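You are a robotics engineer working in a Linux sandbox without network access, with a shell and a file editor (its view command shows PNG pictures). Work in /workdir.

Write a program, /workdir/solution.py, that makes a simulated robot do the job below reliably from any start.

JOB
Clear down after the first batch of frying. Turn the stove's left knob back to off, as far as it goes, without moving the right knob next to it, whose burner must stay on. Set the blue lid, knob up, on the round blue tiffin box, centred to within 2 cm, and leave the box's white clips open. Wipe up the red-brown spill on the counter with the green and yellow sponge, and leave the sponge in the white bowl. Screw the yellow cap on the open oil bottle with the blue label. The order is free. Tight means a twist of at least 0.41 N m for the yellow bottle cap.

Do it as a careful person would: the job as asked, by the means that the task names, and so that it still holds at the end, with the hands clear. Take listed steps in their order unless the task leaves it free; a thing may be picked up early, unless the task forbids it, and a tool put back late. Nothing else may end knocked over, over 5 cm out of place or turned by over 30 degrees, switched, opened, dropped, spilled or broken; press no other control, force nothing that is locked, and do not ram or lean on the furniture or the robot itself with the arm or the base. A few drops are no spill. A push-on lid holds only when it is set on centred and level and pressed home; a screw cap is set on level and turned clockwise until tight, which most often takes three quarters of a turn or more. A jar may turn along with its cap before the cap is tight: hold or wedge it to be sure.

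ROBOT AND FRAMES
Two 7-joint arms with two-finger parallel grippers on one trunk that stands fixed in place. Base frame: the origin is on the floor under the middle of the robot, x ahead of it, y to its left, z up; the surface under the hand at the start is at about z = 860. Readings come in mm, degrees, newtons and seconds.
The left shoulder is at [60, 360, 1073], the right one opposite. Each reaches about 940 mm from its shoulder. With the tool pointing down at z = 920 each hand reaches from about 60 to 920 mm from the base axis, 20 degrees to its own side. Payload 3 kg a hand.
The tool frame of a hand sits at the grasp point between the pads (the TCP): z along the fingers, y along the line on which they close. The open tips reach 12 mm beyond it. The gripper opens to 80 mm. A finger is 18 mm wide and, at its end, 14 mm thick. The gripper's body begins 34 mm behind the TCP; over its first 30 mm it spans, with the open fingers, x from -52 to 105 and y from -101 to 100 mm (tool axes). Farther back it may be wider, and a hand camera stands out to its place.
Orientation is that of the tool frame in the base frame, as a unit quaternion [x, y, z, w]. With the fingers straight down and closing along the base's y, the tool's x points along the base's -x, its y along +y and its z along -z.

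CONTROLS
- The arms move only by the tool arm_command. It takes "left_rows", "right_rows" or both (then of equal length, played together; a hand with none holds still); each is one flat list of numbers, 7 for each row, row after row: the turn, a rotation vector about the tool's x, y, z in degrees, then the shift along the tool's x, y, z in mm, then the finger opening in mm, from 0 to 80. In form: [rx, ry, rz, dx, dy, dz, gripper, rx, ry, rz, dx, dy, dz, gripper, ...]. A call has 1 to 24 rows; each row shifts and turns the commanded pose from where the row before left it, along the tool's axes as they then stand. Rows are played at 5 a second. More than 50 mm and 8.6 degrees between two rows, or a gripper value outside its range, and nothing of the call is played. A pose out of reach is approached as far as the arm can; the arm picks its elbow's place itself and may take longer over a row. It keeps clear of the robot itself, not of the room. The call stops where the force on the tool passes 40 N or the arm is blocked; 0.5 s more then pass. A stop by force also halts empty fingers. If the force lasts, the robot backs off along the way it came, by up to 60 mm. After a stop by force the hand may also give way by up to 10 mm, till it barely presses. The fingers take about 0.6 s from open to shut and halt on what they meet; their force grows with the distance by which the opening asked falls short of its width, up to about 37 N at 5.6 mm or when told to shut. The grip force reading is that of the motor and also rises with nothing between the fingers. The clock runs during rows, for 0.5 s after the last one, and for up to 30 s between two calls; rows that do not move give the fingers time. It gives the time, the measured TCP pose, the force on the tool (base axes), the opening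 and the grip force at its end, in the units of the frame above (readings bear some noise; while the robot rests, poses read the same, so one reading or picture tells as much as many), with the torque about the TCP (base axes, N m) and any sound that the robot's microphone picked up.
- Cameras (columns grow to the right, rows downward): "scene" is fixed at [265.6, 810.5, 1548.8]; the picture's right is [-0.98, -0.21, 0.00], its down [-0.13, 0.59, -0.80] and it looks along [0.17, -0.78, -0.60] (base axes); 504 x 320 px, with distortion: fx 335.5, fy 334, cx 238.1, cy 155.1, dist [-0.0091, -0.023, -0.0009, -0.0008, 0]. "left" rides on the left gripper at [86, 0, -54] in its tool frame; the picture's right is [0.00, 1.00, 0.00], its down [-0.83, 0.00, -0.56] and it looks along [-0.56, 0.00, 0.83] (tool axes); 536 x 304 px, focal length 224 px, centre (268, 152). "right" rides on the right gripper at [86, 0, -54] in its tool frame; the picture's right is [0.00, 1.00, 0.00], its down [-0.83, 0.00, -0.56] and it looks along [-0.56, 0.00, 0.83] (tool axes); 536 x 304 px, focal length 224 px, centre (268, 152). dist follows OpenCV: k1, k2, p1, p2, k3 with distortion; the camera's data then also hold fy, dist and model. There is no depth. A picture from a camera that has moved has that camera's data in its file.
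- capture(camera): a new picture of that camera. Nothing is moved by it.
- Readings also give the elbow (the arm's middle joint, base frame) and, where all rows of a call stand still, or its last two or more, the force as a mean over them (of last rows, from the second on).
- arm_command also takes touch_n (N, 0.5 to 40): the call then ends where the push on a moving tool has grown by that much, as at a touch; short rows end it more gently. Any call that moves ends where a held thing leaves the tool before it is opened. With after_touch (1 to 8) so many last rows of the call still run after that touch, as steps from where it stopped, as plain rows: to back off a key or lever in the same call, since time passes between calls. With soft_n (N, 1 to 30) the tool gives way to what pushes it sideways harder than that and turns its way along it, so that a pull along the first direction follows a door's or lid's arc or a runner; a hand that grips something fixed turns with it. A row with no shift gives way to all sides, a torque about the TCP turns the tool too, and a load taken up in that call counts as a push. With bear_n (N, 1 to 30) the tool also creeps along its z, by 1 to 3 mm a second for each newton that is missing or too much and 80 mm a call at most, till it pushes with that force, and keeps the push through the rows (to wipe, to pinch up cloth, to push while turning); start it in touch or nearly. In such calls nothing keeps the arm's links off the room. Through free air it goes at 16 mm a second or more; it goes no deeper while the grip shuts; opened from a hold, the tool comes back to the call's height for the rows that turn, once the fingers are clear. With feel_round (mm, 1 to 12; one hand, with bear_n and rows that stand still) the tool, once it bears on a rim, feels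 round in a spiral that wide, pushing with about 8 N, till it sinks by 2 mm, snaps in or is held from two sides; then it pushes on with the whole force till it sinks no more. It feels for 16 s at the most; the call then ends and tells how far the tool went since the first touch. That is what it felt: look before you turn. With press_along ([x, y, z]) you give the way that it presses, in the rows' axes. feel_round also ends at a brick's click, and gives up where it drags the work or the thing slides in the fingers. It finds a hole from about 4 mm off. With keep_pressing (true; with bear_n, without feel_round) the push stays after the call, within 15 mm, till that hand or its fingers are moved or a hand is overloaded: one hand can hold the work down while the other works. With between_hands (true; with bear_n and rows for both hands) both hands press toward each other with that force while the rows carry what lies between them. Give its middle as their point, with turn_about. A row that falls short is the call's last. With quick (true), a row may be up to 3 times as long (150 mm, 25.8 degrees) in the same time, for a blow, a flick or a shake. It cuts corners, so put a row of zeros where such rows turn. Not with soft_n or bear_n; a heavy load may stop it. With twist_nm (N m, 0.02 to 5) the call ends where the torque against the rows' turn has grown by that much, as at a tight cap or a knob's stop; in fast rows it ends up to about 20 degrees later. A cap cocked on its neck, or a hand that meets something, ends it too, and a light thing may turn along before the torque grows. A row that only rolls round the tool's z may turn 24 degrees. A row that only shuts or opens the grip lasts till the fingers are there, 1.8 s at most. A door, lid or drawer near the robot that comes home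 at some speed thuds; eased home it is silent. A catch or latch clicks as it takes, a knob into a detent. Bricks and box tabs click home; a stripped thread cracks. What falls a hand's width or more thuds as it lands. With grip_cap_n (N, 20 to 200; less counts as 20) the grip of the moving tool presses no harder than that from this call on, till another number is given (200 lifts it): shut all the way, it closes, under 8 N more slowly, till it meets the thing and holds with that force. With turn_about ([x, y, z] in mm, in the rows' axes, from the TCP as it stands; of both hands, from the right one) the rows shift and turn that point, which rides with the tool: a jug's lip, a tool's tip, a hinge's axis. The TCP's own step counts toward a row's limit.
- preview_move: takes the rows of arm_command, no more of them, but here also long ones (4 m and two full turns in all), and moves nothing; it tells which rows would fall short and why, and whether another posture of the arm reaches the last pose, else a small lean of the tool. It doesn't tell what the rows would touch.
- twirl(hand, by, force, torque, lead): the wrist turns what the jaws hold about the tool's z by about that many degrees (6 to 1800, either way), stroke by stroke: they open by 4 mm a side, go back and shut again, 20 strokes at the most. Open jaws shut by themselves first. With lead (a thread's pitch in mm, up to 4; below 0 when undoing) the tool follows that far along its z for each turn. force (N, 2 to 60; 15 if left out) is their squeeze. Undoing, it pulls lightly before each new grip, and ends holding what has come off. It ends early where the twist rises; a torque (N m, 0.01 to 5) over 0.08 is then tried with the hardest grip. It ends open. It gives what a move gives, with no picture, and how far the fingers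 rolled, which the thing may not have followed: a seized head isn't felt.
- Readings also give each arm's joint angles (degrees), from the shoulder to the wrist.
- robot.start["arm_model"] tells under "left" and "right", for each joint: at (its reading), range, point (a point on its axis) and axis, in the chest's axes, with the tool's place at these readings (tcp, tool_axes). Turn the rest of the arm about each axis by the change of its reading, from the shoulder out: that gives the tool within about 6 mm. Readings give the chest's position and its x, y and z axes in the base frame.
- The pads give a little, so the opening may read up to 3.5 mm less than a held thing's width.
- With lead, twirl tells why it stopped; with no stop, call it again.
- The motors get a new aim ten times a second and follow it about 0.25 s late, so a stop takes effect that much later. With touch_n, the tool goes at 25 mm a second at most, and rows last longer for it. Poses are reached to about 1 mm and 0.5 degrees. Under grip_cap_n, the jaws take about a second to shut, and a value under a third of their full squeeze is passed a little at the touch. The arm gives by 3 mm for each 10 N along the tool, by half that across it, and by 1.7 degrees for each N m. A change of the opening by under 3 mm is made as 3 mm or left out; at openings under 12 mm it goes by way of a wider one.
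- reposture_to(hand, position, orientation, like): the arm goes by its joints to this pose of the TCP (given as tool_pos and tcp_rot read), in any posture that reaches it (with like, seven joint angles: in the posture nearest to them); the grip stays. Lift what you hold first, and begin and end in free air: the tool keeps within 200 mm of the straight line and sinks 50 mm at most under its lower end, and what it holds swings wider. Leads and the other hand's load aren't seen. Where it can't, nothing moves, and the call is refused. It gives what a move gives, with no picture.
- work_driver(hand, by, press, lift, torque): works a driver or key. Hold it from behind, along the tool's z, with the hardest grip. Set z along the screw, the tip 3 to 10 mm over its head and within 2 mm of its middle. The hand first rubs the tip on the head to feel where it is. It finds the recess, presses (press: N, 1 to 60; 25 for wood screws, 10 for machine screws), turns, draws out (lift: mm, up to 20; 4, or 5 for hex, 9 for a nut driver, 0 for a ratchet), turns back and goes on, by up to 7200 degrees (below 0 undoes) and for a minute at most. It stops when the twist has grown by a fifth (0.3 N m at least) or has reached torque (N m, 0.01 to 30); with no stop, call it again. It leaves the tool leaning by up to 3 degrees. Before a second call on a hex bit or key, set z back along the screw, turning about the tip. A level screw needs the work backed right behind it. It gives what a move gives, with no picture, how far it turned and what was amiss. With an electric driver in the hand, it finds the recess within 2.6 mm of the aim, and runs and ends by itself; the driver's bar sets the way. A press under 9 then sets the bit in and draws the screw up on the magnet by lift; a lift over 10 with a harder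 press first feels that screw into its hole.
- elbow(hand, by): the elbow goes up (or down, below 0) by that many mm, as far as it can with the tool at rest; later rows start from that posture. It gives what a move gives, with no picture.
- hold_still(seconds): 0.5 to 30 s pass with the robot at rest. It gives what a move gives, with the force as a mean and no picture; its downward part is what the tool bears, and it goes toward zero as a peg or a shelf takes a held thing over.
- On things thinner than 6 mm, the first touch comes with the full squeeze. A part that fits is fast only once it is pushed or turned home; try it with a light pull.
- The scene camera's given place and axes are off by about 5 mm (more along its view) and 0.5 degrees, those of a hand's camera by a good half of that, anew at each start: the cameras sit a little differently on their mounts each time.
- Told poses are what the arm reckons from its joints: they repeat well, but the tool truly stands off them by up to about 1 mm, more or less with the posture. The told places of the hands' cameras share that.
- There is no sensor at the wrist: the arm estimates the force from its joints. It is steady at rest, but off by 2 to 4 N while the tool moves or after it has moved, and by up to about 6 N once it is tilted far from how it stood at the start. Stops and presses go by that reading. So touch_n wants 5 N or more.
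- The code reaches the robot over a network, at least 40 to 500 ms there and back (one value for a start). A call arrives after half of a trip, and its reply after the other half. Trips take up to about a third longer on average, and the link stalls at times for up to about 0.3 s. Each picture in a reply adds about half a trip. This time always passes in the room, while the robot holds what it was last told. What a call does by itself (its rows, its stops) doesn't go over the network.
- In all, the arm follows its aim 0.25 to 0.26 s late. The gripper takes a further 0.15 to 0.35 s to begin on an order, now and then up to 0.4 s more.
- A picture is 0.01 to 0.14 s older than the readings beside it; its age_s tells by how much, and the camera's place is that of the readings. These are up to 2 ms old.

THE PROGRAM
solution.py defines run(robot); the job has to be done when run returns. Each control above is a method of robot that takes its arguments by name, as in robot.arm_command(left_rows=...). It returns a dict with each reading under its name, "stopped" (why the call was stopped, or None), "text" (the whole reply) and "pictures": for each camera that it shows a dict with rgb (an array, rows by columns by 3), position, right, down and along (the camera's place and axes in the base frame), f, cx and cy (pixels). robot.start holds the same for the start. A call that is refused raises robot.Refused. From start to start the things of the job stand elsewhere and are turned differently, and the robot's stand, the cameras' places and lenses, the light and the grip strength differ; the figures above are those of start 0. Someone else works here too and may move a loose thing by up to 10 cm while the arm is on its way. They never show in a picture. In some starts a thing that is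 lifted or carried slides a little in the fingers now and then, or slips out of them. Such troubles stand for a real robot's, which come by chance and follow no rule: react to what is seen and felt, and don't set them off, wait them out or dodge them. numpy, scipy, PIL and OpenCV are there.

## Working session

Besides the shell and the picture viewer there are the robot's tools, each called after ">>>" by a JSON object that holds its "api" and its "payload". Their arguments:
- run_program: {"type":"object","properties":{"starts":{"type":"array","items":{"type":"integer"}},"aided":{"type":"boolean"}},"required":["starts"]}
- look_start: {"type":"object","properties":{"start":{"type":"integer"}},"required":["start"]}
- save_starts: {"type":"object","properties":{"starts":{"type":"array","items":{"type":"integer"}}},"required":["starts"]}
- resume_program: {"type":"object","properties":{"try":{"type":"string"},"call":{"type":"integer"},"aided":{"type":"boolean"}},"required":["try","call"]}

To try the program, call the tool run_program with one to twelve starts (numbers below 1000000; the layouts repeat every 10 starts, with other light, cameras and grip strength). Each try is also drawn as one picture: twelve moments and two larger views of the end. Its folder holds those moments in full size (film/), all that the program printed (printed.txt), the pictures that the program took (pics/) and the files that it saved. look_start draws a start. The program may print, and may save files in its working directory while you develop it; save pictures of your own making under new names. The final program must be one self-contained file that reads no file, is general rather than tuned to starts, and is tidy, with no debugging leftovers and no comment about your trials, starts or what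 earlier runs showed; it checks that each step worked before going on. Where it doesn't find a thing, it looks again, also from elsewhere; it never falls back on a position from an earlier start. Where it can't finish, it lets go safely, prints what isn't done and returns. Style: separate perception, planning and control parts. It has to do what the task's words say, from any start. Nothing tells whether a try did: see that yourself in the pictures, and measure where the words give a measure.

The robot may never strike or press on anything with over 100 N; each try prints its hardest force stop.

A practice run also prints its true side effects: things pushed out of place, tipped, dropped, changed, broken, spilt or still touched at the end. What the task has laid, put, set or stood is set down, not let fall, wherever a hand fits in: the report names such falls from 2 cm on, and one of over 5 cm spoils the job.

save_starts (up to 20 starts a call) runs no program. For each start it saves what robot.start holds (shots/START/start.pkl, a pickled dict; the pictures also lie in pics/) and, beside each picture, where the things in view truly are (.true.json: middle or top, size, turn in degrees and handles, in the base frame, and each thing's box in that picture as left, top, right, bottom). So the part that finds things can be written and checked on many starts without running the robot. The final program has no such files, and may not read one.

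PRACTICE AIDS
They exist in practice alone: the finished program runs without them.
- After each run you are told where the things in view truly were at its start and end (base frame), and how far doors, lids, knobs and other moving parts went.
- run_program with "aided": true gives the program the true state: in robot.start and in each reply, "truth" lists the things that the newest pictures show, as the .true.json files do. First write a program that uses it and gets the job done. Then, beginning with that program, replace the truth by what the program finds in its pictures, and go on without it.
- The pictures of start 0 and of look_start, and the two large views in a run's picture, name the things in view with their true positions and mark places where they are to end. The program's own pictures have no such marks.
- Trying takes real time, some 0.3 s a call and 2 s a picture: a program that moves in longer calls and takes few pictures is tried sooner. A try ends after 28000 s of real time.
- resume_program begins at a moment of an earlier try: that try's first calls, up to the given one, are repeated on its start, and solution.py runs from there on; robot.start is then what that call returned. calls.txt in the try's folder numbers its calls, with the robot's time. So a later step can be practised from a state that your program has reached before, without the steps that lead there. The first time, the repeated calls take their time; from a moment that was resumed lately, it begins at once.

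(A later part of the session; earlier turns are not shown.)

```bash
cd /workdir; cat src/22_fit.py src/24_counter.py src/26_stove.py
```

```text
# ======================================================================================
# Perception: things, found by laying their outlines on the edges of their colours
# ======================================================================================

Edges = namedtuple("Edges", "points pixels normals shown")
Sighting = namedtuple("Sighting", "thing support view edges")
OUTLINE_POINTS = 96
MOUNT_SPREAD = np.array([1.0, 1.0, 2.5, 0.12, 0.12, 0.12])


def outline(view, thing):
    """Points of the thing, in its own axes, evenly spread round the edge of its coloured part."""
    points = SHAPES[thing.name].points
    if thing.name == "bottle":
        toward = view.camera.p[:2] - thing.p[:2]
        radius, (low, high) = points[0, 0], points[[0, -1], 2]
        half = np.degrees(np.arccos(min(1.0, radius / np.linalg.norm(toward))))
        arc = bearing(toward) - thing.yaw + np.linspace(-half, half, 25)
        loop = np.array([[*(radius * heading(a)), h] for h, way in ((low, arc), (high, arc[::-1])) for a in way])
    else:
        loop = points[cv2.convexHull(view.project(set_out(points, thing)).astype(np.float32), returnPoints=False)[:, 0]]
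    if cv2.contourArea(view.project(set_out(loop, thing)).astype(np.float32), oriented=True) < 0:
        loop = loop[::-1]
    loop = np.vstack([loop, loop[:1]])
    length = np.r_[0, np.cumsum(np.linalg.norm(np.diff(view.project(set_out(loop, thing)), axis=0), axis=1))]
    steps = np.linspace(0, length[-1], OUTLINE_POINTS, endpoint=False)
    return np.column_stack([np.interp(steps, length, column) for column in loop.T])


def nearest_edges(view, thing, reach):
    """For each point of the outline that shows, the nearest place within reach where the colour ends."""
    points = outline(view, thing)
    pixels = view.project(set_out(points, thing))
    along = np.roll(pixels, -1, 0) - np.roll(pixels, 1, 0)
    normals = np.c_[along[:, 1], -along[:, 0]] / (np.linalg.norm(along, axis=1)[:, None] + 1e-9)
    offsets = np.arange(-np.ceil(reach), np.ceil(reach) + 1)
    probes = pixels[:, None] + offsets[:, None] * normals[:, None]
    level, shows = sample(view.mask(SHAPES[thing.name].colour), probes) - 0.5, sample(view.open, probes) > 0.99
    ends = (level[:, :-1] > 0) & (level[:, 1:] <= 0) & shows[:, :-1] & shows[:, 1:]
    where = np.where(ends, offsets[:-1] + level[:, :-1] / np.maximum(level[:, :-1] - level[:, 1:], 1e-6), np.inf)
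    where = where[np.arange(len(where)), np.abs(where).argmin(1)]
    found = np.isfinite(where)
    return Edges(points[found], pixels[found] + where[found, None] * normals[found], normals[found],
                 int((found | shows[:, len(offsets) // 2]).sum()))


def misses(view, thing, edges, camera=None):
    """How far, in pixels, each edge lies outside the thing's outline."""
    return ((edges.pixels - view.project(set_out(edges.points, thing), camera)) * edges.normals).sum(1)


def apparent_radius(view, thing):
    return np.sqrt(cv2.contourArea(view.project(set_out(outline(view, thing), thing)).astype(np.float32)) / np.pi)


def is_filled(view, thing):
    """Whether the thing's colour fills its outline."""
    inside = np.zeros(view.open.shape, np.uint8)
    cv2.fillPoly(inside, [view.project(set_out(outline(view, thing), thing)).round().astype(np.int32)], 1)
    shape, inside = SHAPES[thing.name], inside * view.open
    return (view.mask(shape.colour) * inside).sum() > shape.fill * (inside.sum() + 1)


def fit(view, thing, any_height=False, least_shown=0.45):
    """Moves a guess until its outline lies on the edges in the picture; None if it does not fit."""
    free = np.eye(4)[[True, True, any_height, thing.name == "sponge"]]

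    def moved(step):
        change = step[1:] @ free
        return Thing(thing.name, thing.p + change[:3], thing.yaw + change[3])

    def cost(step):
        bleed = 0.9 + 0.9 * np.tanh(step[0])
        return np.r_[misses(view, moved(step), edges) - bleed, 2 * step[0], 0.02 * step[1:]]

    size = apparent_radius(view, thing)
    if not 3 < size < 400:
        return None
    for share in (0.5, 0.3, 0.15, 0.06):
        reach = max(3.5, share * size)
        edges = nearest_edges(view, thing, reach)
        if len(edges.points) < 16:
            return None
        solved = least_squares(cost, np.zeros(1 + len(free)), loss="cauchy", f_scale=reach / 3, ftol=1e-4)
        thing = moved(solved.x)
    close = (np.abs(solved.fun[:len(edges.points)]) < 1.0 + 0.03 * size).sum()
    if edges.shown < least_shown * OUTLINE_POINTS or close < 0.65 * edges.shown or not is_filled(view, thing):
        return None
    return Sighting(thing, close / OUTLINE_POINTS, view, edges)


def patches(view, colour):
    """The middle and radius of each patch of that colour, and of each round swelling in one."""
    mask = (view.mask(colour) * view.open > 0.5).astype(np.uint8)
    for left, top, width, height, area in cv2.connectedComponentsWithStats(mask)[2][1:]:
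        if area > 30:
            yield np.array([left + width / 2, top + height / 2]), max(width, height) / 2
    depth = cv2.distanceTransform(mask, cv2.DIST_L2, 5)
    labels, count = ndimage.label((depth == ndimage.maximum_filter(depth, 25)) & (depth > 6))
    for row, column in ndimage.maximum_position(depth, labels, range(1, count + 1)):
        yield np.array([column, row], float), depth[row, column]


def guesses(view, name, z):
    """Where a thing standing at that height might be."""
    shape, places = SHAPES[name], []
    for pixel, radius in patches(view, shape.colour):
        middle = view.on_level(pixel, z + shape.points[:, 2].mean())
        if middle is None or any(distance(middle, place) < 8 for place in places):
            continue
        guess = Thing(name, at(middle, z), 0.0)
        if 0.5 < radius / (apparent_radius(view, guess) + 1e-6) < 2.6:
            places.append(middle)
            yield from (guess._replace(yaw=yaw) for yaw in ((0, 45, 90, 135) if name == "sponge" else (0,)))


def is_credible(view, thing):
    """The cap stands on the bare counter, unlike a cup of spice; the bowl is evenly bright, unlike a steel dish."""
    if thing.name == "cap":
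        bare, shows = view.read(view.mask("bare"), set_out(rings((radius_of("cap") + 22, 0)), thing))
        return bare[shows].sum() > 0.68 * shows.sum()
    if thing.name == "bowl":
        inside = view.silhouette(set_out(SHAPES["bowl"].points * (0.9, 0.9, 1), thing)) & (view.open > 0.5)
        dim, bright = np.percentile(view.rgb.max(-1)[inside], (15, 85)) if inside.any() else (0, 1)
        return dim > 0.62 * bright
    return True


def find(views, name, z, expected=None, **options):
    """The sightings of a thing that stands at height z. One that is expected is sought near its place only."""
    sightings = []
    for view in views:
        for guess in itertools.chain(guesses(view, name, z), [expected] if expected else []):
            if not expected or distance(guess.p[:2], expected.p[:2]) < 220:
                sightings.append(fit(view, guess, **options))
    return [seen for seen in sightings
            if seen and (expected or seen.support > 0.55) and is_credible(seen.view, seen.thing)]


def best_of(sightings):
    return max(sightings, key=lambda sighting: sighting.support, default=None)


def clip_bearing(views, box):
    """The direction in which one of the box's three white clips stands out."""
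    clip = np.array([[out, across, 46 - 0.4 * (out - 95)] for out in (84, 92, 100, 106) for across in (-9, -3, 3, 9)])
    bearings = np.arange(0, 360, 3)
    points = np.array([set_out(clip, box._replace(yaw=yaw)) for yaw in bearings])
    whiteness = np.zeros(len(bearings))
    for view in views:
        beside = view.mask("white") * view.open * ~view.silhouette(set_out(SHAPES["box"].points, box))
        white = view.read(beside, points)[0].mean(1)
        whiteness += white - np.maximum(np.roll(white, 8), np.roll(white, -8)).clip(0, white)
    return float(bearings[ndimage.gaussian_filter1d(whiteness.reshape(3, -1).sum(0), 1.5, mode="wrap").argmax()])


def calibrate(sightings, counter):
    """A camera's error on its mount, and the counter's height, from sightings of one thing from several sides.

    The third value is the misfit in pixels, which is large if the thing was moved meanwhile."""
    first = sightings[0].thing

    def residuals(v):
        thing = first._replace(p=first.p + v[6:9])
        return [misses(s.view, thing, s.edges, remounted(s.view.told, v[:6])) - v[9] for s in sightings]

    def cost(v):
        return np.concatenate([*residuals(v), v[:6] / MOUNT_SPREAD, [(first.p[2] + v[8] - counter) / 2, v[9]]])

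    v = least_squares(cost, np.zeros(10), loss="soft_l1", f_scale=2.0).x
    return v[:6], first.p[2] + v[8], max(np.median(np.abs(r)) for r in residuals(v))


# ======================================================================================
# Perception: the counter, seen as level maps
# ======================================================================================

class Chart:
    """A level grid of cells over a part of the counter."""

    def __init__(self, low, high, cell):
        self.low, self.cell = np.array(low, float), cell
        self.xy = np.stack(np.meshgrid(*[np.arange(a, b, cell) for a, b in zip(low, high)], indexing="ij"), -1)

    def points(self, z):
        return np.dstack([self.xy, np.full(self.xy.shape[:2], z)])

    def near(self, xy, radius):
        return np.linalg.norm(self.xy - xy[:2], axis=-1) < radius

    def lookup(self, values, xy):
        return ndimage.map_coordinates(values, ((np.atleast_2d(xy)[:, :2] - self.low) / self.cell).T,
                                       order=1, mode="nearest")

    def room(self, taken):
        """Each cell's distance to the nearest taken cell."""
        return ndimage.distance_transform_edt(~taken) * self.cell if taken.any() else np.full(taken.shape, 1e3)


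WORKSPACE = Chart((120, -650), (1000, 700), 3.0)


def behind(view, things, points):
    """Which of the points lie in line with one of the things."""
    hidden = np.zeros(view.open.shape, bool)
    for thing in things:
        hidden |= view.silhouette(bulk(thing))
    return view.read(ndimage.binary_dilation(hidden, iterations=3) * 1.0, points)[0] > 0


def votes(views, colour, z, things=()):
    """For each cell at that height: how many views show it in that colour, and how many show it at all."""
    agree, show = np.zeros((2, *WORKSPACE.xy.shape[:2]))
    for view in views:
        level, shows = view.read(view.mask(colour), WORKSPACE.points(z))
        shows &= ~behind(view, things, WORKSPACE.points(z))
        agree += shows & (level > 0.5)
        show += shows
    return agree, show


def other_things(views, z, things):
    """The cells at that height that no view sees through to the bare counter, the things of the job apart."""
    bare, show = votes(views, "bare", z, things)
    taken = (bare == 0) & (show > 0)
    return ndimage.binary_opening(ndimage.binary_closing(taken, iterations=2), iterations=2)


def front_edge(views, counter):
    """How far ahead the bare counter begins."""
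    bare, show = votes(views, "bare", counter)
    is_counter = bare.sum(1) > 0.7 * show.sum(1)
    return WORKSPACE.xy[np.argmax(ndimage.binary_opening(is_counter, iterations=3)), 0, 0]


def find_spill(views, counter, things):
    """The middle of the red-brown patch that lies flat on the bare counter; None if none shows."""
    brown, show = votes(views, "brown", counter, things)
    bare = votes(views, "bare", counter, things)[0]
    labels, count = ndimage.label(ndimage.binary_opening((brown == show) & (show > 0), iterations=3))
    best, best_score = None, 0.0
    for label in range(1, count + 1):
        patch = labels == label
        away = WORKSPACE.room(patch)
        border = (away > 9) & (away < 24) & (show > 0)
        score = bare[border].sum() / (show[border].sum() + 1)
        if 700 < patch.sum() * WORKSPACE.cell ** 2 < 20000 and score > max(best_score, 0.7):
            best, best_score = WORKSPACE.xy[patch].mean(0), score
    return best


def find_stains(view, centre, counter, things):
    """The places round the centre that are redder than the counter, and the share of that region that shows."""
    chart = Chart(centre - 110, centre + 110, 1.5)
    points = chart.points(counter)
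    rgb = cv2.GaussianBlur(view.rgb.astype(np.float32), (0, 0), 0.9)
    redness, shows = view.read((rgb[..., 0] - rgb[..., 1]) / (rgb[..., 1] + 15), points)
    shows &= chart.near(centre, 108) & ~behind(view, things, points)
    if not shows.any():
        return np.empty((0, 2)), 0.0
    labels, count = ndimage.label(shows & (redness > np.median(redness[shows]) + 0.17), np.ones((3, 3)))
    stained = np.zeros_like(shows)
    for label in range(1, count + 1):
        patch = labels == label
        # Patterns and other things run on out of the region; a stain ends inside it.
        if patch.sum() > 3 and not (patch & ~chart.near(centre, 100)).any():
            stained |= patch
    return chart.xy[stained], shows[chart.near(centre, 60)].mean()


def lies_in_bowl(view, bowl):
    """Whether a view from above shows the sponge, and shows it within the bowl's rim."""
    sponge = view.mask("sponge") * view.open
    rim, round_rim = (view.silhouette(set_out(rings((radius, height_of("bowl"))), bowl)) for radius in (75, 100))
    return sponge[rim].mean() > 0.12 and sponge[round_rim & ~rim].sum() < 0.1 * sponge[rim].sum()


# ======================================================================================
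# Perception: the stove's knobs, which sit on an upright panel that faces the robot
# ======================================================================================

KNOB_SPACING = 90.0
BAR_STANDOFF = 25.0
BAR_AT_OFF = 120.0
# The white lettering and dots round a knob: to the right, up, width and height.
KNOB_MARKS = [(-30.5, 16.5, 11, 4.5), (-30.5, -16.5, 12, 4.5), (26.5, -19, 11, 4),
              (-20, 11.5, 2.5, 2.5), (-20, -11.5, 2.5, 2.5), (15, -18, 2.5, 2.5)]
PANEL_LEFT, PANEL_RIGHT, PANEL_HALF_HEIGHT = -48.0, 132.0, 23.0


def panel_pattern(cell):
    """How the panel looks round its two knobs."""
    fine = 0.25
    right, up = np.meshgrid(np.arange(PANEL_LEFT, PANEL_RIGHT, fine),
                            np.arange(PANEL_HALF_HEIGHT, -PANEL_HALF_HEIGHT, -fine))
    pattern = np.zeros(right.shape, np.float32)
    for knob in (0, KNOB_SPACING):
        pattern[np.hypot(right - knob, up) < 20] = -0.35
        for r, u, width, height in KNOB_MARKS:
            pattern[(np.abs(right - knob - r) < width / 2) & (np.abs(up - u) < height / 2)] = 1.0
    return cv2.GaussianBlur(pattern, (0, 0), cell / fine * 0.8)[::int(cell / fine), ::int(cell / fine)]


def log_brightness(view):
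    return np.log(view.rgb.astype(np.float32).mean(-1) + 12)


def match_panel(views, low, high, cell, depth_step):
    """The place within a box for the left knob's foot at which the views best show the panel, and how well."""
    pattern = panel_pattern(cell)
    y, z = np.meshgrid(np.arange(high[1] - PANEL_LEFT, low[1] - PANEL_RIGHT, -cell),
                       np.arange(high[2] + PANEL_HALF_HEIGHT, low[2] - PANEL_HALF_HEIGHT, -cell))
    images = [log_brightness(view) for view in views]
    best = (-1.0, None)
    for x in np.arange(low[0], high[0], depth_step):
        score = 0.0
        for view, image in zip(views, images):
            level, shows = view.read(image, np.dstack([np.full(y.shape, x), y, z]))
            whole = cv2.matchTemplate(shows.astype(np.float32), np.ones_like(pattern), cv2.TM_CCORR) > 0.97 * pattern.size
            score = score + whole * cv2.matchTemplate(level.astype(np.float32), pattern, cv2.TM_CCOEFF_NORMED)
        row, column = np.unravel_index(np.argmax(score), score.shape)
        if score[row, column] / len(views) > best[0]:
            best = (score[row, column] / len(views), np.array([x, high[1] - column * cell, high[2] - row * cell]))
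    return best


def find_left_knob(views, counter, expected=None):
    """Where the left knob's axis meets the panel; None if the views do not show both knobs."""
    if expected is None:
        expected = match_panel(views, (650, -400, counter + 20), (1100, 500, counter + 110), 2.0, 5.0)[1]
    score, knob = match_panel(views, expected - (12, 8, 8), expected + (12, 8, 8), 0.5, 1.0)
    return knob if score > 0.45 else None


def bar_angle(view, knob):
    """How far the knob's bar is turned clockwise from upright."""
    angles = np.arange(-45, 135, 1.5)
    along, across = np.meshgrid(np.arange(-13, 13.1, 1.0), np.arange(-6, 6.1, 0.5))
    image, strength = log_brightness(view), []
    for angle in angles:
        points = np.dstack([np.full(along.shape, -BAR_STANDOFF), across, along]) @ turn(X, angle).T + knob
        strength.append((np.diff(np.median(view.read(image, points)[0], axis=1)) ** 2).sum())
    return float(angles[np.argmax(ndimage.gaussian_filter1d(strength, 1.5, mode="wrap"))])
```

```bash
cd /workdir; cat src/30_model.py src/35_planner.py
```

```text
# ======================================================================================
# Planning: the robot's body and what it has to keep clear of
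# ======================================================================================

def specks(points):
    """The points as balls (x, y, z, radius) of no size."""
    return np.c_[points, np.zeros(len(points))]


HAND_BODY = np.vstack([
    specks(box_points((-20, 20), (-101, 101), (-100, -34))),
    specks(box_points((-52, -30), (-20, 20), (-84, -44))),
    [[92, 0, -66, 20], [65, 0, -78, 9], [45, 0, -88, 9]],
    [[0, 68, -126, 25], [0, -95, -113, 13], [0, -68, -118, 12]],
    [[32 * np.cos(a), 32 * np.sin(a), -116, 13] for a in np.arange(0, 6.2, 0.52)],
    [[0, 0, -z, 46] for z in (150, 175, 200, 225, 250)],
])


def finger_balls(gap):
    one = [[x, gap / 2 + y, z, 7] for x in (-3, 3) for y, z in ((7, 5), (8, -6), (14, -17), (19, -28))]
    return np.vstack([one, np.multiply(one, [1, -1, 1, 1])])


def finger_hulls(gap):
    one = np.array([[x, gap / 2 + y, z] for x in (-10, 10) for y, z in ((0, 13), (15, 13), (5, -34), (30, -34))])
    return [one, one * [1, -1, 1]]


def placed(balls, pose):
    return np.c_[balls[:, :3] @ pose.R.T + pose.p, balls[:, 3]]


class ArmModel:
    """Forward and inverse kinematics of one arm, and its shape as a set of balls."""

    def __init__(self, start, hand):
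        model = start["arm_model"][hand]
        chest_axes = np.array(start["chest axes"])
        self.rest = np.array(model["at"])
        self.limits = np.array(model["range"])
        self.points = np.array(model["point"]) @ chest_axes + start["chest position"]
        self.axes = np.array([unit(a) for a in np.array(model["axis"]) @ chest_axes])
        self.tool = Pose(np.array(model["tcp"]) @ chest_axes + start["chest position"],
                         Rotation.from_matrix((np.array(model["tool_axes"]) @ chest_axes).T).as_matrix())
        self.shoulder = self.points[0]

    def forward(self, q):
        steps = Rotation.from_rotvec(self.axes * np.radians(q - self.rest)[:, None]).as_matrix()
        R, t = np.eye(3), np.zeros(3)
        points, axes = np.empty((7, 3)), np.empty((7, 3))
        for i, step in enumerate(steps):
            points[i], axes[i] = R @ self.points[i] + t, R @ self.axes[i]
            t = t + R @ (self.points[i] - step @ self.points[i])
            R = R @ step
        return Pose(R @ self.tool.p + t, R @ self.tool.R), points, axes

    def follow(self, pose, q):
        """Joint angles for a pose, reached from q with the third joint kept; None if there are none."""
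        q = np.array(q, float)
        low, high = self.limits[:, 0] + 5, self.limits[:, 1] - 5
        low[3] = 38.0
        last = np.inf
        for i in range(40):
            now, points, axes = self.forward(q)
            miss = np.r_[(pose.p - now.p) / 300, Rotation.from_matrix(pose.R @ now.R.T).as_rotvec()]
            size = np.abs(miss).max()
            if size < 1e-3:
                return q
            if i > 8 and size > 0.98 * last:
                break
            last = size
            J = np.vstack([np.cross(axes, now.p - points).T / 300, axes.T])
            J[:, 2] = 0
            step = J.T @ np.linalg.solve(J @ J.T + 1e-4 * np.eye(6), miss)
            q = np.clip(q + np.degrees(step) * min(1, 0.5 / np.abs(step).max()), low, high)
        return None

    def posture(self, pose, swivel=0.0):
        """Joint angles for a pose with the elbow up; None if it is out of reach that way."""
        reach = pose.p - 200 * pose.R[:, 2] - self.shoulder
        side = np.sign(self.axes[0, 2])
        q = np.array([side * bearing(reach), 10.0, swivel, 110.0, 0.0, 70.0, 0.0])
        for _ in range(2):
            now = self.forward(q)[0]
            tip = Rotation.align_vectors([pose.R[:, 2]], [now.R[:, 2]])[0].as_matrix()
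            roll = bearing((pose.R.T @ tip @ now.R)[:, 0])
            spin = np.sign(self.forward(q)[2][6] @ now.R[:, 2])
            middle = self.limits[6].mean()
            q[6] = middle + wrap(q[6] - spin * roll - middle)
            found = self.follow(pose, q)
            if found is not None:
                return found
            q[[1, 3, 5]] = 40.0, 70.0, 50.0
        return None

    def links(self, q):
        """The balls of the upper arm, forearm and wrist."""
        pose, points, axes = self.forward(q)
        elbow, wrist, across = points[3], points[5], axes[5]
        back = axes[4] * np.sign(axes[4] @ (elbow - wrist))
        balls = [[*(points[1] + t * (points[2] - points[1])), 68] for t in (0.3, 0.55, 0.8)]
        balls += [[*(elbow + t * axes[3]), 62] for t in (-50, 0, 50)]
        balls += [[*(wrist + b * back - s * across), r] for b, s, r in (
            (330, 0, 62), (280, 0, 60), (230, 0, 60), (185, 45, 54), (140, 75, 38), (100, 85, 38), (55, 90, 42),
            (0, 78, 56), (0, 35, 52), (0, -12, 54))]
        balls.append([*((wrist + pose.p - 207 * pose.R[:, 2]) / 2), 48])
        return np.array(balls)

    def trace(self, poses, swivel):
        """Joint angles for each of several poses that follow one another; None if one is out of reach."""
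        joints = [self.posture(poses[0], swivel)]
        for pose in poses[1:]:
            if joints[-1] is not None:
                joints.append(self.follow(pose, joints[-1]))
        return None if joints[-1] is None else joints


def post_clearance(balls, xy, radius, top):
    """Least distance between the balls and an upright cylinder."""
    out = np.hypot(balls[:, 0] - xy[0], balls[:, 1] - xy[1]) - radius
    up = balls[:, 2] - top
    gap = np.where((out > 0) & (up > 0), np.hypot(out, up), np.maximum(out, up))
    return float((gap - balls[:, 3]).min())


# ======================================================================================
# Planning: poses for each part of the job
# ======================================================================================

Plan = namedtuple("Plan", "poses joints merit")
Load = namedtuple("Load", "name offset points")
Grip = namedtuple("Grip", "height wide shut least_gap leans")

CRUISE = 265.0            # Height of the TCP over the counter at which a hand clears everything.
HOVER, NEAR = 80.0, 32.0  # How far before a grasp the last two looks are taken.
LEAST_CLEARANCE, FAIR_MERIT, AMPLE_CLEARANCE = 5.0, 9.0, 28.0
CLUTTER_HEIGHT, CLUTTER_FRINGE = 100.0, 45.0
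LID_SEAT, CAP_SEAT, NECK_TOP, SPONGE_SEAT = 81.0, 193.0, 202.5, 19.0
GRIPS = {"lid": Grip(32.0, 60.0, 0.0, 22.0, (0, 10, -10, 20, -20, 28, -28)),
         "cap": Grip(14.5, 56.0, 0.0, 27.0, (0, 12, -12, 25, -25, 38, -38)),
         "sponge": Grip(24.0, 80.0, 32.0, 25.0, (0, 12, -12, 25, -25, 38, -38))}


class Scene:
    """What is known of the room."""

    def __init__(self, counter):
        self.counter = counter
        self.things = {}
        self.done_with = set()
        self.ground = np.empty((0, 2))
        self.spill = None
        self.knob = None
        self.bare_room = self.clutter_room = WORKSPACE.room(np.zeros(WORKSPACE.xy.shape[:2], bool))

    def note(self, thing):
        self.things[thing.name] = thing
        self.ground = np.vstack([self.ground, bulk(thing)[::5, :2]])

    def put_away(self, name):
        self.things.pop(name, None)
        self.done_with.add(name)

    def levels(self, name):
        """The heights at which a thing may stand."""
        return [self.counter] + [self.counter + LID_SEAT] * (name == "lid")

    def allows(self, thing):
        """The lid is either on the box or beside it; the box's own blue wall can pass for a lid inside it."""
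        if thing.name != "lid" or "box" not in self.things:
            return True
        return (distance(thing.p[:2], self.things["box"].p[:2]) < 90) == (thing.p[2] > self.counter + LID_SEAT / 2)


def held_as(thing, pose):
    return Load(thing.name, (thing.p - pose.p) @ pose.R, (bulk(thing) - pose.p) @ pose.R)


def slid(load, by):
    """The load after it has slid up between the fingers."""
    return Load(load.name, load.offset - by * Z, load.points - by * Z)


def load_pose(load, p, R):
    """The pose of the hand that brings the foot of its load to p."""
    return Pose(p - R @ load.offset, R)


def nearest(arms, p):
    return min(arms, key=lambda arm: distance(arm.model.shoulder, p))


def yawed(R, steps=10):
    return [turn(Z, yaw) @ R for yaw in range(0, 360, steps)]


def rubbing(stains, R):
    """The middle of the stains, and shifts from there that rub the sponge outward till it has covered them all."""
    axes = np.array([unit(R[:2, 0]), unit(R[:2, 1])])
    low, high = (stains @ axes.T).min(0), (stains @ axes.T).max(0)
    sweep = np.maximum((high - low) / 2 - (45, 30) + 18, 18)
    laps = [size * sweep * np.clip(1.3 * heading(a), -1, 1) for size in (0.35, 0.7, 1, 1) for a in range(0, 360, 45)]
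    return (low + high) / 2 @ axes, [at(lap @ axes, 0) for lap in laps + [np.zeros(2)]]


def dabbing(R):
    """Shifts that make up for the sponge's waist, where the fingers pinch it."""
    return [across * R[:, 1] for across in (15, -15, 0)]


def knob_pose(knob, R, gap, ahead, right, up):
    """The pose that brings the front edge of the right fingertip to that place, counted from the bar's front."""
    return Pose(knob + (ahead - BAR_STANDOFF, -right, up) - R @ (-9, -7 - gap / 2, 12), R)


class Planner:
    def __init__(self, scene):
        self.scene = scene

    def overhead(self, pose, extra=0.0):
        return Pose(at(pose.p, max(pose.p[2], self.scene.counter + CRUISE + extra)), pose.R)

    def clearance(self, balls, ignore=()):
        return min((post_clearance(balls, *post) for thing in self.scene.things.values() if thing.name not in ignore
                    for post in posts_of(thing)), default=np.inf)

    def clutter_clearance(self, balls):
        """Like clearance, for other things, of which neither the edge nor the height is known well."""
        beside = WORKSPACE.lookup(self.scene.clutter_room, balls) - CLUTTER_FRINGE
        return float((np.maximum(beside, balls[:, 2] - self.scene.counter - CLUTTER_HEIGHT) - balls[:, 3]).min())

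    def merit(self, body, fingers, ignore, other_arm=None):
        everything = np.vstack([body, fingers])
        clear = min(self.clearance(everything, ignore), 2 * ((body[:, 2] - body[:, 3]).min() - self.scene.counter))
        if other_arm is not None:
            clear = min(clear, (cdist(body[:, :3], other_arm[:, :3]) - body[:, 3:] - other_arm[:, 3]).min())
        if clear < LEAST_CLEARANCE:
            return -np.inf
        return min(clear, AMPLE_CLEARANCE) + 0.3 * min(self.clutter_clearance(everything) - 10, 0)

    def choose(self, arm, options, ignore=(), gap=80.0, swivels=(0, -15, 15, -30, 30, -50, 50)):
        """The best plan among options (penalty, poses): within reach, clear of things, and easy on the wrist."""
        fingers, other_arm, ranked, best = finger_balls(gap), arm.other.parked, [], None
        for penalty, poses in options:
            hands, tips = (np.vstack([placed(balls, pose) for pose in poses]) for balls in (HAND_BODY, fingers))
            ranked.append((self.merit(hands, tips, ignore) - penalty, penalty, poses, hands, tips))
        ranked.sort(key=lambda entry: -entry[0])
        for bound, penalty, poses, hands, tips in ranked:
            for rank, swivel in enumerate(swivels):
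                if bound - rank <= (best.merit if best else -np.inf):
                    break
                joints = arm.model.trace(poses, swivel)
                if joints is None:
                    continue
                strain = max(abs(q[6] - arm.model.limits[6].mean()) for q in joints) - 100
                merit = self.merit(np.vstack([hands, *map(arm.model.links, joints)]), tips, ignore, other_arm) \
                    - penalty - rank - 0.15 * max(strain, 0)
                if merit > (best.merit if best else -np.inf):
                    best = Plan(poses, joints, merit)
        return best

    def choose_loaded(self, arm, options, ignore=(), gap=None):
        """Like choose, for a hand that carries something and so keeps its elbow much as it is."""
        options = [(penalty + Rotation.from_matrix(arm.pose.R.T @ poses[0].R).magnitude(), poses)
                   for penalty, poses in options]
        return self.choose(arm, options, ignore, gap or GRIPS[arm.load.name].wide, arm.joints[2] * np.array([1, 0.5, 0]))

    def reach(self, arm, pose):
        return self.choose(arm, [(0, [pose])])

    def lookout(self, arm, x=370.0, outward=310.0, height=430.0, yaw=0.0):
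        """A pose from which the hand's camera overlooks the counter. The first one is the arm's resting place."""
        side = np.sign(arm.model.shoulder[1])
        return self.reach(arm, Pose(np.array([x, side * outward, self.scene.counter + height]), facing(yaw, -12)))

    def views_round(self, arm, thing):
        """Poses that show a thing from several sides, slants and heights."""
        sights = [(yaw, 0, CRUISE - 10) for yaw in (0, 270, 180, 90)] + [(0, 25, 290), (180, 25, 290), (0, -25, 290), (0, 0, 400)]
        poses = [backed(Pose(thing.p, facing(yaw, pitch)), back) for yaw, pitch, back in sights]
        return sorted(filter(None, (self.reach(arm, pose) for pose in poses)), key=lambda plan: -plan.joints[0][6])

    def view_over(self, arm, thing):
        """A pose from which the camera looks down on a thing."""
        return self.choose(arm, [(abs(yaw) / 30 + abs(pitch + 10), [Pose(thing.p + CRUISE * Z, facing(yaw, pitch))])
                                 for yaw in range(-60, 61, 30) for pitch in (-10, 0, 10)])

    def carry(self, arm, pose, joints):
        """The way to a pose for a hand with a load, as low as the things on the counter allow."""
        start, load = arm.pose, specks(arm.load.points[::2])
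        count = 2 + int(max(distance(start.p[:2], pose.p[:2]) / 25, np.abs(joints - arm.joints).max() / 7))
        postures = [arm.joints + t * (joints - arm.joints) for t in np.linspace(0, 1, count)]
        reached = [arm.model.forward(q)[0] for q in postures]
        axes = [start.R] + [r.R for r in reached[1:-1]] + [pose.R]
        for z in np.arange(min(start.p[2], pose.p[2]), self.scene.counter + CRUISE + 60, 20):
            way = [Pose(at(p, z), R) for p, R in zip(np.linspace(start.p, pose.p, count), axes)]
            balls = np.vstack([np.vstack([placed(np.vstack([HAND_BODY, load]), step),
                                          arm.model.links(q) + np.r_[step.p - r.p, 0]])
                               for step, q, r in zip(way, postures, reached)])
            if min(self.clearance(balls), self.clutter_clearance(balls) + 20) > 20:
                break
        return way + [pose]

    def stand_by(self, arm):
        """Where a hand with a load is out of the other's way."""
        place = np.array([400.0, 330.0 * np.sign(arm.model.shoulder[1]), self.scene.counter + CRUISE + 40])
        return self.choose_loaded(arm, [(0, [Pose(place, R)]) for R in yawed(arm.pose.R)])

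    def grasp(self, arm, thing, upright):
        """From above: overhead, hovering, near and round the thing."""
        grip = GRIPS[thing.name]
        yaws = (thing.yaw, thing.yaw + 180) if thing.name == "sponge" else range(0, 360, 10)
        options = []
        for yaw, pitch in itertools.product(yaws, (0,) if upright else grip.leans):
            R = facing(yaw, pitch)
            pose = backed(Pose(thing.p + (grip.height - 4 + 0.08 * abs(pitch)) * Z, R), 4)
            hover = backed(pose, HOVER)
            options.append((0.5 * abs(pitch) + abs(wrap(yaw)) / 90, [self.overhead(hover), hover, backed(pose, NEAR), pose]))
        return self.choose(arm, options, (thing.name,), grip.wide)

    def helper(self, arm, thing, upright):
        """The arm that had better set a thing on a freer spot before this one grasps it; None if there is no need."""
        direct = self.grasp(arm, thing, upright)
        if direct and direct.merit > FAIR_MERIT:
            return None
        ways = [(direct.merit + 6, None)] if direct else []
        ways += [(plan.merit, helper) for helper in (arm, arm.other) if (plan := self.grasp(helper, thing, False))]
        return max(ways, key=lambda way: way[0], default=(0, None))[1]

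    def put(self, arm, foot, ignore=(), hover=40.0):
        """To set the load down at foot, from above."""
        poses = [load_pose(arm.load, foot, R) for R in yawed(arm.pose.R)]
        return self.choose_loaded(arm, [(0, [shifted(pose, hover * Z), pose]) for pose in poses], ignore)

    def put_in_bowl(self, arm, bowl):
        """Like put, but the hand may lean to reach, and its body stays over the rim."""
        options = []
        for R, lean in itertools.product(yawed(arm.pose.R), (0, 10, -10, 20, -20, 28, -28)):
            pose = load_pose(arm.load, bowl.p + SPONGE_SEAT * Z, R @ turn(Y, lean))
            body = placed(HAND_BODY, pose)
            pose = shifted(pose, max(0, bowl.p[2] + height_of("bowl") + 6 - (body[:, 2] - body[:, 3]).min()) * Z)
            options.append((0.3 * abs(lean), [shifted(pose, 95 * Z), pose]))
        return self.choose_loaded(arm, options, ("bowl",))

    def put_aside(self, arm, taker):
        """To set the load on a bare spot among the things of the job, where the taker can grasp it upright."""
        scene, name, best = self.scene, arm.load.name, None
        radius = radius_of(name)
        ground = cv2.convexHull(scene.ground.astype(np.float32))
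        spots = [at(xy, scene.counter) for xy in WORKSPACE.xy[::7, ::7][scene.bare_room[::7, ::7] > radius + 12]
                 if cv2.pointPolygonTest(ground, tuple(xy), True) > radius]
        spots = [spot for spot in spots if self.clearance(np.array([[*spot, radius]])) > 25
                 and self.clearance(np.array([[*(spot + 60 * Z), 60]])) > 25]
        for spot in sorted(spots, key=lambda spot: distance(spot[:2], arm.pose.p[:2]))[:60]:
            plan = self.put(arm, spot)
            again = plan and self.grasp(taker, Thing(name, spot, bearing(plan.poses[-1].R[:, 0])), True)
            if again and (not best or min(plan.merit, again.merit) > best.merit):
                best = plan._replace(merit=min(plan.merit, again.merit))
                if best.merit > AMPLE_CLEARANCE - 9:
                    break
        return best

    def wipe(self, arm, stains):
        """Over the stains and at the corners of the rubbing; an empty hand is tried as if it held the sponge.

        The sponge may brush a thing as it rubs, but has to be clear of it where it comes down and goes up."""
        level = Pose(GRIPS["sponge"].height * Z, facing())
        load = arm.load or held_as(Thing("sponge", np.zeros(3), 0.0), level)
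        asides = [np.zeros(2)] + [size * heading(a) for size in (8, 16) for a in range(0, 360, 45)]
        options = []
        for R, aside in itertools.product(yawed(level.R, 15), asides):
            middle, laps = rubbing(stains, R)
            pose = load_pose(load, at(middle + aside, self.scene.counter), R)
            room = min(self.clearance(placed(specks(load.points), shifted(pose, shift)), ("sponge",)) + leeway
                       for shifts, leeway in ((laps[-8:-1:2], 15), (dabbing(R), 7)) for shift in shifts)
            spill_over = np.maximum(np.ptp(stains @ R[:2, :2], axis=0) - (90, 60), 0).sum()
            if room > LEAST_CLEARANCE:
                options.append((0.2 * spill_over + 0.6 * np.linalg.norm(aside) + max(AMPLE_CLEARANCE - room, 0),
                                [shifted(pose, 45 * Z), *(shifted(pose, lap) for lap in laps[-8:-1:2])]))
        if arm.load:
            return self.choose_loaded(arm, options, gap=40)
        return self.choose(arm, options, ("sponge",), 40, (0,))

    def wiper(self, arms, stains):
        """The arm that gets at the stains best, with the least setting aside of the sponge on its way to the bowl."""
        sponge, bowl = self.scene.things["sponge"], self.scene.things["bowl"]

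        def worth(arm):
            plan = self.wipe(arm, stains)
            detours = plan and bool(self.helper(arm, sponge, True)) + (arm is not nearest(arms, bowl.p))
            return plan.merit - 8 * detours if plan else -np.inf

        return max(arms, key=worth)

    def hold_bottle(self, arm, bottle):
        """From the arm's own side, nearly level and with the camera on top."""
        inward = -90 * np.sign(arm.model.shoulder[1])
        options = []
        for off in range(-45, 46, 5):
            pose = backed(Pose(bottle.p + 103 * Z, facing(inward + off, 85, 180)), 6)
            before = backed(pose, 100)
            options.append((abs(off) / 15, [self.overhead(before, 60), before, backed(pose, 58), pose]))
        return self.choose(arm, options, ("bottle",))

    def knob(self, arm, knob):
        """Overhead, before the panel, and at the ends of the finger's way round the bar; and the opening for it."""
        plans = []
        for gap in (80, 55, 35):
            options = []
            for yaw, pitch in itertools.product((0, -4, 5, 10), (42, 46, 38)):
                R = facing(yaw, pitch)
                before = knob_pose(knob, R, gap, -95, 10, 60)
                way = [knob_pose(knob, R, gap, *place) for place in ((-14, 0, 0), (4, -14, 10), (4, 16, -3))]
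                options.append((abs(yaw) / 2 + abs(pitch - 42) + (80 - gap) / 15, [self.overhead(before, -20), before, *way]))
            plans.append((self.choose(arm, options, gap=gap, swivels=(-15, -5, -25, 5, 20)), gap))
        return max(plans, key=lambda entry: entry[0].merit if entry[0] else -np.inf)
```

```bash
cd /workdir; cat src/40_control.py src/50_job.py
```

```text
# ======================================================================================
# Control
# ======================================================================================

class Trouble(Exception):
    """A step did not go as planned."""


class Link:
    """The robot and its latest readings."""

    def __init__(self, robot):
        self.robot, self.readings = robot, robot.start

    def call(self, control, **arguments):
        try:
            self.readings = getattr(self.robot, control)(**arguments)
        except self.robot.Refused as refusal:
            raise Trouble(f"{control} was refused: {refusal}") from refusal
        return self.readings

    def picture(self, camera):
        return self.robot.capture(camera=camera)["pictures"][camera]


class Arm:
    ROWS_PER_CALL, TURN_PER_ROW = 24, 8.0

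    def __init__(self, link, hand):
        self.link, self.hand = link, hand
        self.model = ArmModel(link.robot.start, hand)
        self.aim, self.opening = self.pose, 80.0
        self.mount = np.zeros(6)
        self.load = None
        self.way_out = None
        self.other = None
        self.parked = None

    def reading(self, name):
        return self.link.readings[f"{self.hand}_{name}"]

    @property
    def pose(self):
        return Pose(np.array(self.reading("tool_pos"), float), Rotation.from_quat(self.reading("tcp_rot")).as_matrix())

    @property
    def joints(self):
        return np.array(self.reading("joint angles"), float)

    @property
    def gap(self):
        return self.reading("finger_gap")

    def park(self):
        """Marks the room that the arm now takes up as the room that the other one has to keep out of."""
        self.parked = np.vstack([self.model.links(self.joints), placed(HAND_BODY, self.pose)])

    def holds(self, name):
        return GRIPS[name].least_gap < self.gap < 50 and self.reading("finger_force") > 2.5

    def view(self, of_load=False):
        covers = finger_hulls(self.gap) + ([self.load.points * (1.08, 1.08, 1.25)] if self.load and not of_load else [])
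        pose = self.pose
        return View(self.link.picture(self.hand), self.mount, [cover @ pose.R.T + pose.p for cover in covers])

    def rows_through(self, poses, step):
        """Rows from the commanded pose through these, each with the pose that it leads to."""
        now, rows = self.aim, []
        for pose in poses:
            spin = Rotation.from_matrix(now.R.T @ pose.R).as_rotvec(degrees=True)
            count = max(1, int(np.ceil(max(distance(pose.p, now.p) / step, np.linalg.norm(spin) / self.TURN_PER_ROW))))
            shift, rotation = (pose.p - now.p) / count, Rotation.from_rotvec(spin / count, degrees=True).as_matrix()
            for _ in range(count):
                row = [*(spin / count), *(shift @ now.R), self.opening]
                now = Pose(now.p + shift, now.R @ rotation)
                rows.append((row, now))
        return rows

    def play(self, poses, step, **options):
        """Goes through the poses; tells whether it was stopped on the way."""
        rows = self.rows_through(poses, step)
        for first in range(0, len(rows), self.ROWS_PER_CALL):
            batch = rows[first:first + self.ROWS_PER_CALL]
            reply = self.link.call("arm_command", **options,
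                                   **{f"{self.hand}_rows": [float(value) for row, _ in batch for value in row]})
            self.aim = batch[-1][1]
            astray = distance(self.aim.p, self.pose.p) > (15 if "bear_n" in options else 8)
            if reply["stopped"] or astray:
                break
        if reply["stopped"] or "bear_n" in options or distance(self.aim.p, self.pose.p) > 2:
            self.aim = self.pose
        if self.load and not self.holds(self.load.name):
            name, self.load = self.load.name, None
            raise Trouble(f"the {name} slipped out of the {self.hand} hand")
        return bool(reply["stopped"]) or astray

    def move(self, *poses, step=None, **options):
        """Goes through the poses in free air."""
        step = step or (25 if self.load else 40)
        stopped = self.play(poses, step, **options)
        # A soft load that settles in the fingers can pass for one that has left them.
        if stopped and self.load and len(poses) == 1 and "left the tool" in str(self.link.readings["stopped"]):
            stopped = self.play(poses, step, **options)
        if stopped and distance(self.pose.p, poses[-1].p) > 8:
            raise Trouble(f"the {self.hand} hand was stopped short: {self.link.readings['stopped'] or 'out of reach'}")

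    def settle(self, pose, step=20):
        """Goes to a pose and takes out what error is left."""
        self.move(pose, step=step)
        if distance(self.pose.p, pose.p) > 0.9:
            self.aim = self.pose
            self.move(pose)

    def touch(self, pose, step, force=6.0):
        """Goes toward a pose until it meets something; tells whether it did."""
        return self.play([pose], step, touch_n=force)

    def stay(self, rows, **options):
        return self.play([self.aim] * rows, 1.0, **options)

    def grip(self, opening, most=200.0):
        self.opening = opening
        self.stay(1, grip_cap_n=most)

    def release(self, opening):
        self.load = None
        self.grip(opening)

    def travel(self, pose, joints):
        """Goes by the joints to a pose high over the counter, in the planned posture."""
        self.link.call("reposture_to", hand=self.hand, position=pose.p.tolist(), like=joints.tolist(),
                       orientation=Rotation.from_matrix(pose.R).as_quat().tolist())
        arrived = distance(self.pose.p, pose.p) < 8
        self.aim = pose if arrived else self.pose
        if not arrived:
            raise Trouble(f"the {self.hand} hand did not get to where it was sent")

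    def twirl(self, degrees, lead, torque):
        """Turns what is between the fingers. Gives how far they rolled and whether the torque was reached."""
        self.load = None
        text = self.link.call("twirl", hand=self.hand, by=degrees, force=20, lead=lead, torque=torque)["text"]
        self.aim, self.opening = self.pose, float(np.clip(self.gap, 0, 80))
        rolled = re.search(r"fingers rolled: (-?[\d.]+)", text)
        return abs(float(rolled.group(1))) if rolled else 0.0, "rose to the torque" in text


# ======================================================================================
# The job: looking, fetching and setting down
# ======================================================================================

COUNTER_HEIGHT = 860.0
# Further places to look from: ahead, out to the arm's side, height over the counter, and yaw.
LOOKOUTS = [(330, 60, 340, 0), (580, 240, 340, 0), (330, 470, 340, 0), (520, 20, 340, 40), (420, 200, 340, -40)]


class Worker:
    def __init__(self, robot):
        link = Link(robot)
        self.arms = [Arm(link, hand) for hand in HANDS]
        self.arms[0].other, self.arms[1].other = self.arms[::-1]
        self.scene = Scene(COUNTER_HEIGHT)
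        self.planner = Planner(self.scene)

    def upper_first(self):
        return sorted(self.arms, key=lambda arm: -arm.pose.p[2])

    def rise(self, arm):
        if arm.way_out:
            pose, arm.way_out = arm.way_out, None
            arm.move(pose, step=15)
        if self.planner.overhead(arm.pose).p[2] > arm.pose.p[2] + 35:
            arm.move(self.planner.overhead(arm.aim))

    def go(self, arm, plan):
        """Brings the hand to the first pose of a plan."""
        if plan is None:
            raise Trouble(f"the {arm.hand} hand has no clear way there")
        pose, joints = plan.poses[0], plan.joints[0]
        if arm.load:
            arm.move(*self.planner.carry(arm, pose, joints))
        elif distance(arm.pose.p, pose.p) > 3 or np.abs(arm.joints - joints).max() > 4:
            self.rise(arm)
            arm.travel(pose, joints)

    def rest(self, arm):
        self.go(arm, self.planner.stand_by(arm) if arm.load else self.planner.lookout(arm))
        arm.park()

    def recognise(self, views, wanted=(), **options):
        """Notes the things that the views show. Gives the sightings of the wanted ones."""
        elsewhere = self.scene.done_with | {arm.load.name for arm in self.arms if arm.load}
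        sightings = {}
        for name in SHAPES:
            known = self.scene.things.get(name)
            if name in elsewhere or not (known or name in wanted):
                continue
            found = [seen for z in self.scene.levels(name)
                     for seen in find(views, name, z, known and known._replace(p=at(known.p, z)), **options)]
            best = best_of(seen for seen in found if self.scene.allows(seen.thing))
            if best and name in wanted:
                sightings[name] = best
            if best and (name in wanted or best.support > 0.7 and distance(best.thing.p, known.p) > 15):
                self.scene.note(best.thing._replace(yaw=clip_bearing(views, best.thing)) if name == "box" else best.thing)
        return sightings

    def look(self, arm, name):
        return self.recognise([arm.view()], [name], least_shown=0.3).get(name)

    def survey(self):
        """Looks over the whole counter from both resting places. Gives the views."""
        scene = self.scene
        for arm in self.upper_first():
            self.rest(arm)
        views = [arm.view() for arm in self.arms]
        self.recognise(views, SHAPES)
        things = list(scene.things.values())
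        on_counter = WORKSPACE.xy[..., 0] > front_edge(views, scene.counter) + 20
        scene.bare_room = WORKSPACE.room(other_things(views, scene.counter, things) | ~on_counter)
        scene.clutter_room = WORKSPACE.room(other_things(views, scene.counter + CLUTTER_HEIGHT - 15, things) & on_counter)
        return views

    def search(self, detect, what):
        """Looks from place after place until detect finds what it is after in the views taken so far."""
        views = self.survey()
        for lookout, arm in itertools.product(LOOKOUTS, self.arms):
            found = detect(views)
            if found is not None:
                return found
            plan = self.planner.lookout(arm, *lookout)
            if plan and not arm.load:
                self.go(arm, plan)
                views.append(arm.view())
                self.rest(arm)
        raise Trouble(f"the {what} is not to be seen")

    def locate(self, name, afresh=False):
        if afresh:
            self.scene.things.pop(name, None)
        if name not in self.scene.things:
            self.search(lambda views: self.recognise(views[-2:], [name]).get(name), name)
        return self.scene.things[name]

    def calibrate_cameras(self):
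        """Each hand looks at a round thing from several sides, which tells how its camera sits on its mount."""
        self.survey()
        for arm in self.arms:
            for _ in range(3):
                thing = min(map(self.locate, ("lid", "bowl")), key=lambda thing: distance(thing.p, arm.model.shoulder))
                sightings = []
                for plan in self.planner.views_round(arm, thing):
                    self.go(arm, plan)
                    sightings += filter(None, [best_of(find([arm.view()], thing.name, thing.p[2], thing, any_height=True))])
                self.rest(arm)
                mount, counter, misfit = calibrate(sightings, self.scene.counter) if len(sightings) > 3 else (0, 0, np.inf)
                if misfit < 1.0:
                    arm.mount, self.scene.counter = mount, counter
                    break
                self.locate(thing.name, afresh=True)
        self.scene.things.clear()

    def approach(self, arm, name, plan_for):
        """Follows a plan for a thing up to its last pose but one, looking at each and planning anew if the thing
        has been moved. Gives the last pose, set right by the last look; None if there is no plan."""
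        for _ in range(5):
            thing = self.locate(name)
            plan = plan_for(thing)
            if plan is None:
                return None
            self.go(arm, plan)
            there, shift = False, np.zeros(3)
            for index, pose in enumerate(plan.poses[:-1]):
                if index:
                    arm.settle(shifted(pose, shift), step=25)
                if index == 1:
                    arm.way_out = arm.aim
                view = arm.view()
                seen = self.recognise([view], [name], least_shown=0.3)
                now = self.scene.things[name]
                there, shift = bool(seen) or there and is_filled(view, now), now.p - thing.p
                if np.linalg.norm(shift) > 12 or abs(wrap(now.yaw - thing.yaw, 180)) > 10 or index and not there:
                    break
            else:
                return shifted(plan.poses[-1], shift)
            self.rise(arm)
            if not there:
                self.locate(name, afresh=True)
        raise Trouble(f"the {name} could not be closed in on")

    def bring(self, arm, name, plan_for):
        """Carries the load over a thing, and after it if it has been moved. Gives the plan's last pose."""
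        for _ in range(4):
            thing = self.locate(name)
            plan = plan_for(thing)
            self.go(arm, plan)
            self.recognise([arm.view(), arm.other.view()], [name], least_shown=0.3)
            if distance(self.scene.things[name].p, thing.p) < 10:
                return plan.poses[-1]
        raise Trouble(f"the {name} could not be closed in on")

    def pick(self, arm, name, upright):
        """Grasps a thing and lifts it a little."""
        grip = GRIPS[name]
        arm.opening = grip.wide
        pose = self.approach(arm, name, lambda thing: self.planner.grasp(arm, thing, upright))
        if pose is None:
            raise Trouble(f"the {arm.hand} hand has no clear grasp on the {name}")
        arm.settle(backed(pose, NEAR))
        if arm.touch(pose, 4.0, force=10) and distance(arm.pose.p, pose.p) > 5:
            raise Trouble(f"the fingers met something before they were round the {name}")
        arm.grip(grip.shut, most=200 if name == "lid" else 25)
        if not arm.holds(name):
            raise Trouble(f"the fingers closed without the {name}")
        load = held_as(self.scene.things.pop(name), arm.pose)
        arm.load, arm.way_out = load._replace(offset=load.offset * (1, 0, 1)), None
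        arm.move(backed(arm.aim, 45), step=12)

    def fetch(self, arm, name, upright=True):
        """Gets a thing into this hand, by way of a better spot if it is out of reach or too close to another."""
        if arm.load and arm.load.name == name:
            return
        helper = arm.other if arm.other.load else self.planner.helper(arm, self.locate(name), upright)
        if helper:
            if not helper.load:
                self.pick(helper, name, upright=False)
            self.put_aside(helper, arm)
            self.rest(arm.other)
        self.pick(arm, name, upright)

    def check_load(self, arm):
        """Measures where the load sits in the fingers by now; tells whether it looks as it should."""
        pose, load = arm.pose, arm.load
        expected = Thing(load.name, pose.p + pose.R @ load.offset, 0.0)
        seen = fit(arm.view(of_load=True), expected, any_height=True, least_shown=0.3)
        if seen:
            load = held_as(seen.thing, pose)
            arm.load = load._replace(offset=load.offset * (1, 0, 1))
        return seen is not None

    def lower(self, arm, pose):
        """Lowers the load until it bears. Gives how far above the pose that was; None if it met nothing."""
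        arm.settle(shifted(pose, 14 * Z), step=15)
        return arm.pose.p[2] - pose.p[2] if arm.touch(shifted(pose, -10 * Z), 1.5) else None

    def let_go(self, arm):
        """Opens the fingers round the load, notes where it stands and backs out."""
        pose, load = arm.pose, arm.load
        self.scene.things[load.name] = Thing(load.name, pose.p + pose.R @ load.offset, bearing(pose.R[:, 0]))
        arm.release(min(GRIPS[load.name].wide, 72))
        arm.move(backed(arm.aim, 60), step=15)

    def put_aside(self, arm, taker):
        plan = self.planner.put_aside(arm, taker)
        self.go(arm, plan)
        self.lower(arm, plan.poses[-1])
        name = arm.load.name
        self.let_go(arm)
        self.scene.things[name].p[2] = self.scene.counter

    def make_safe(self):
        """After trouble: sets down what is held, lets go of the rest and brings both hands clear."""
        for arm in self.upper_first():
            with contextlib.suppress(Trouble):
                if not arm.load:
                    arm.release(80 if arm.gap > 50 else 60)
                    self.rest(arm)
        for arm in self.arms:
            with contextlib.suppress(Trouble):
                if arm.load:
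                    self.put_aside(arm, arm)
                self.rest(arm)
```

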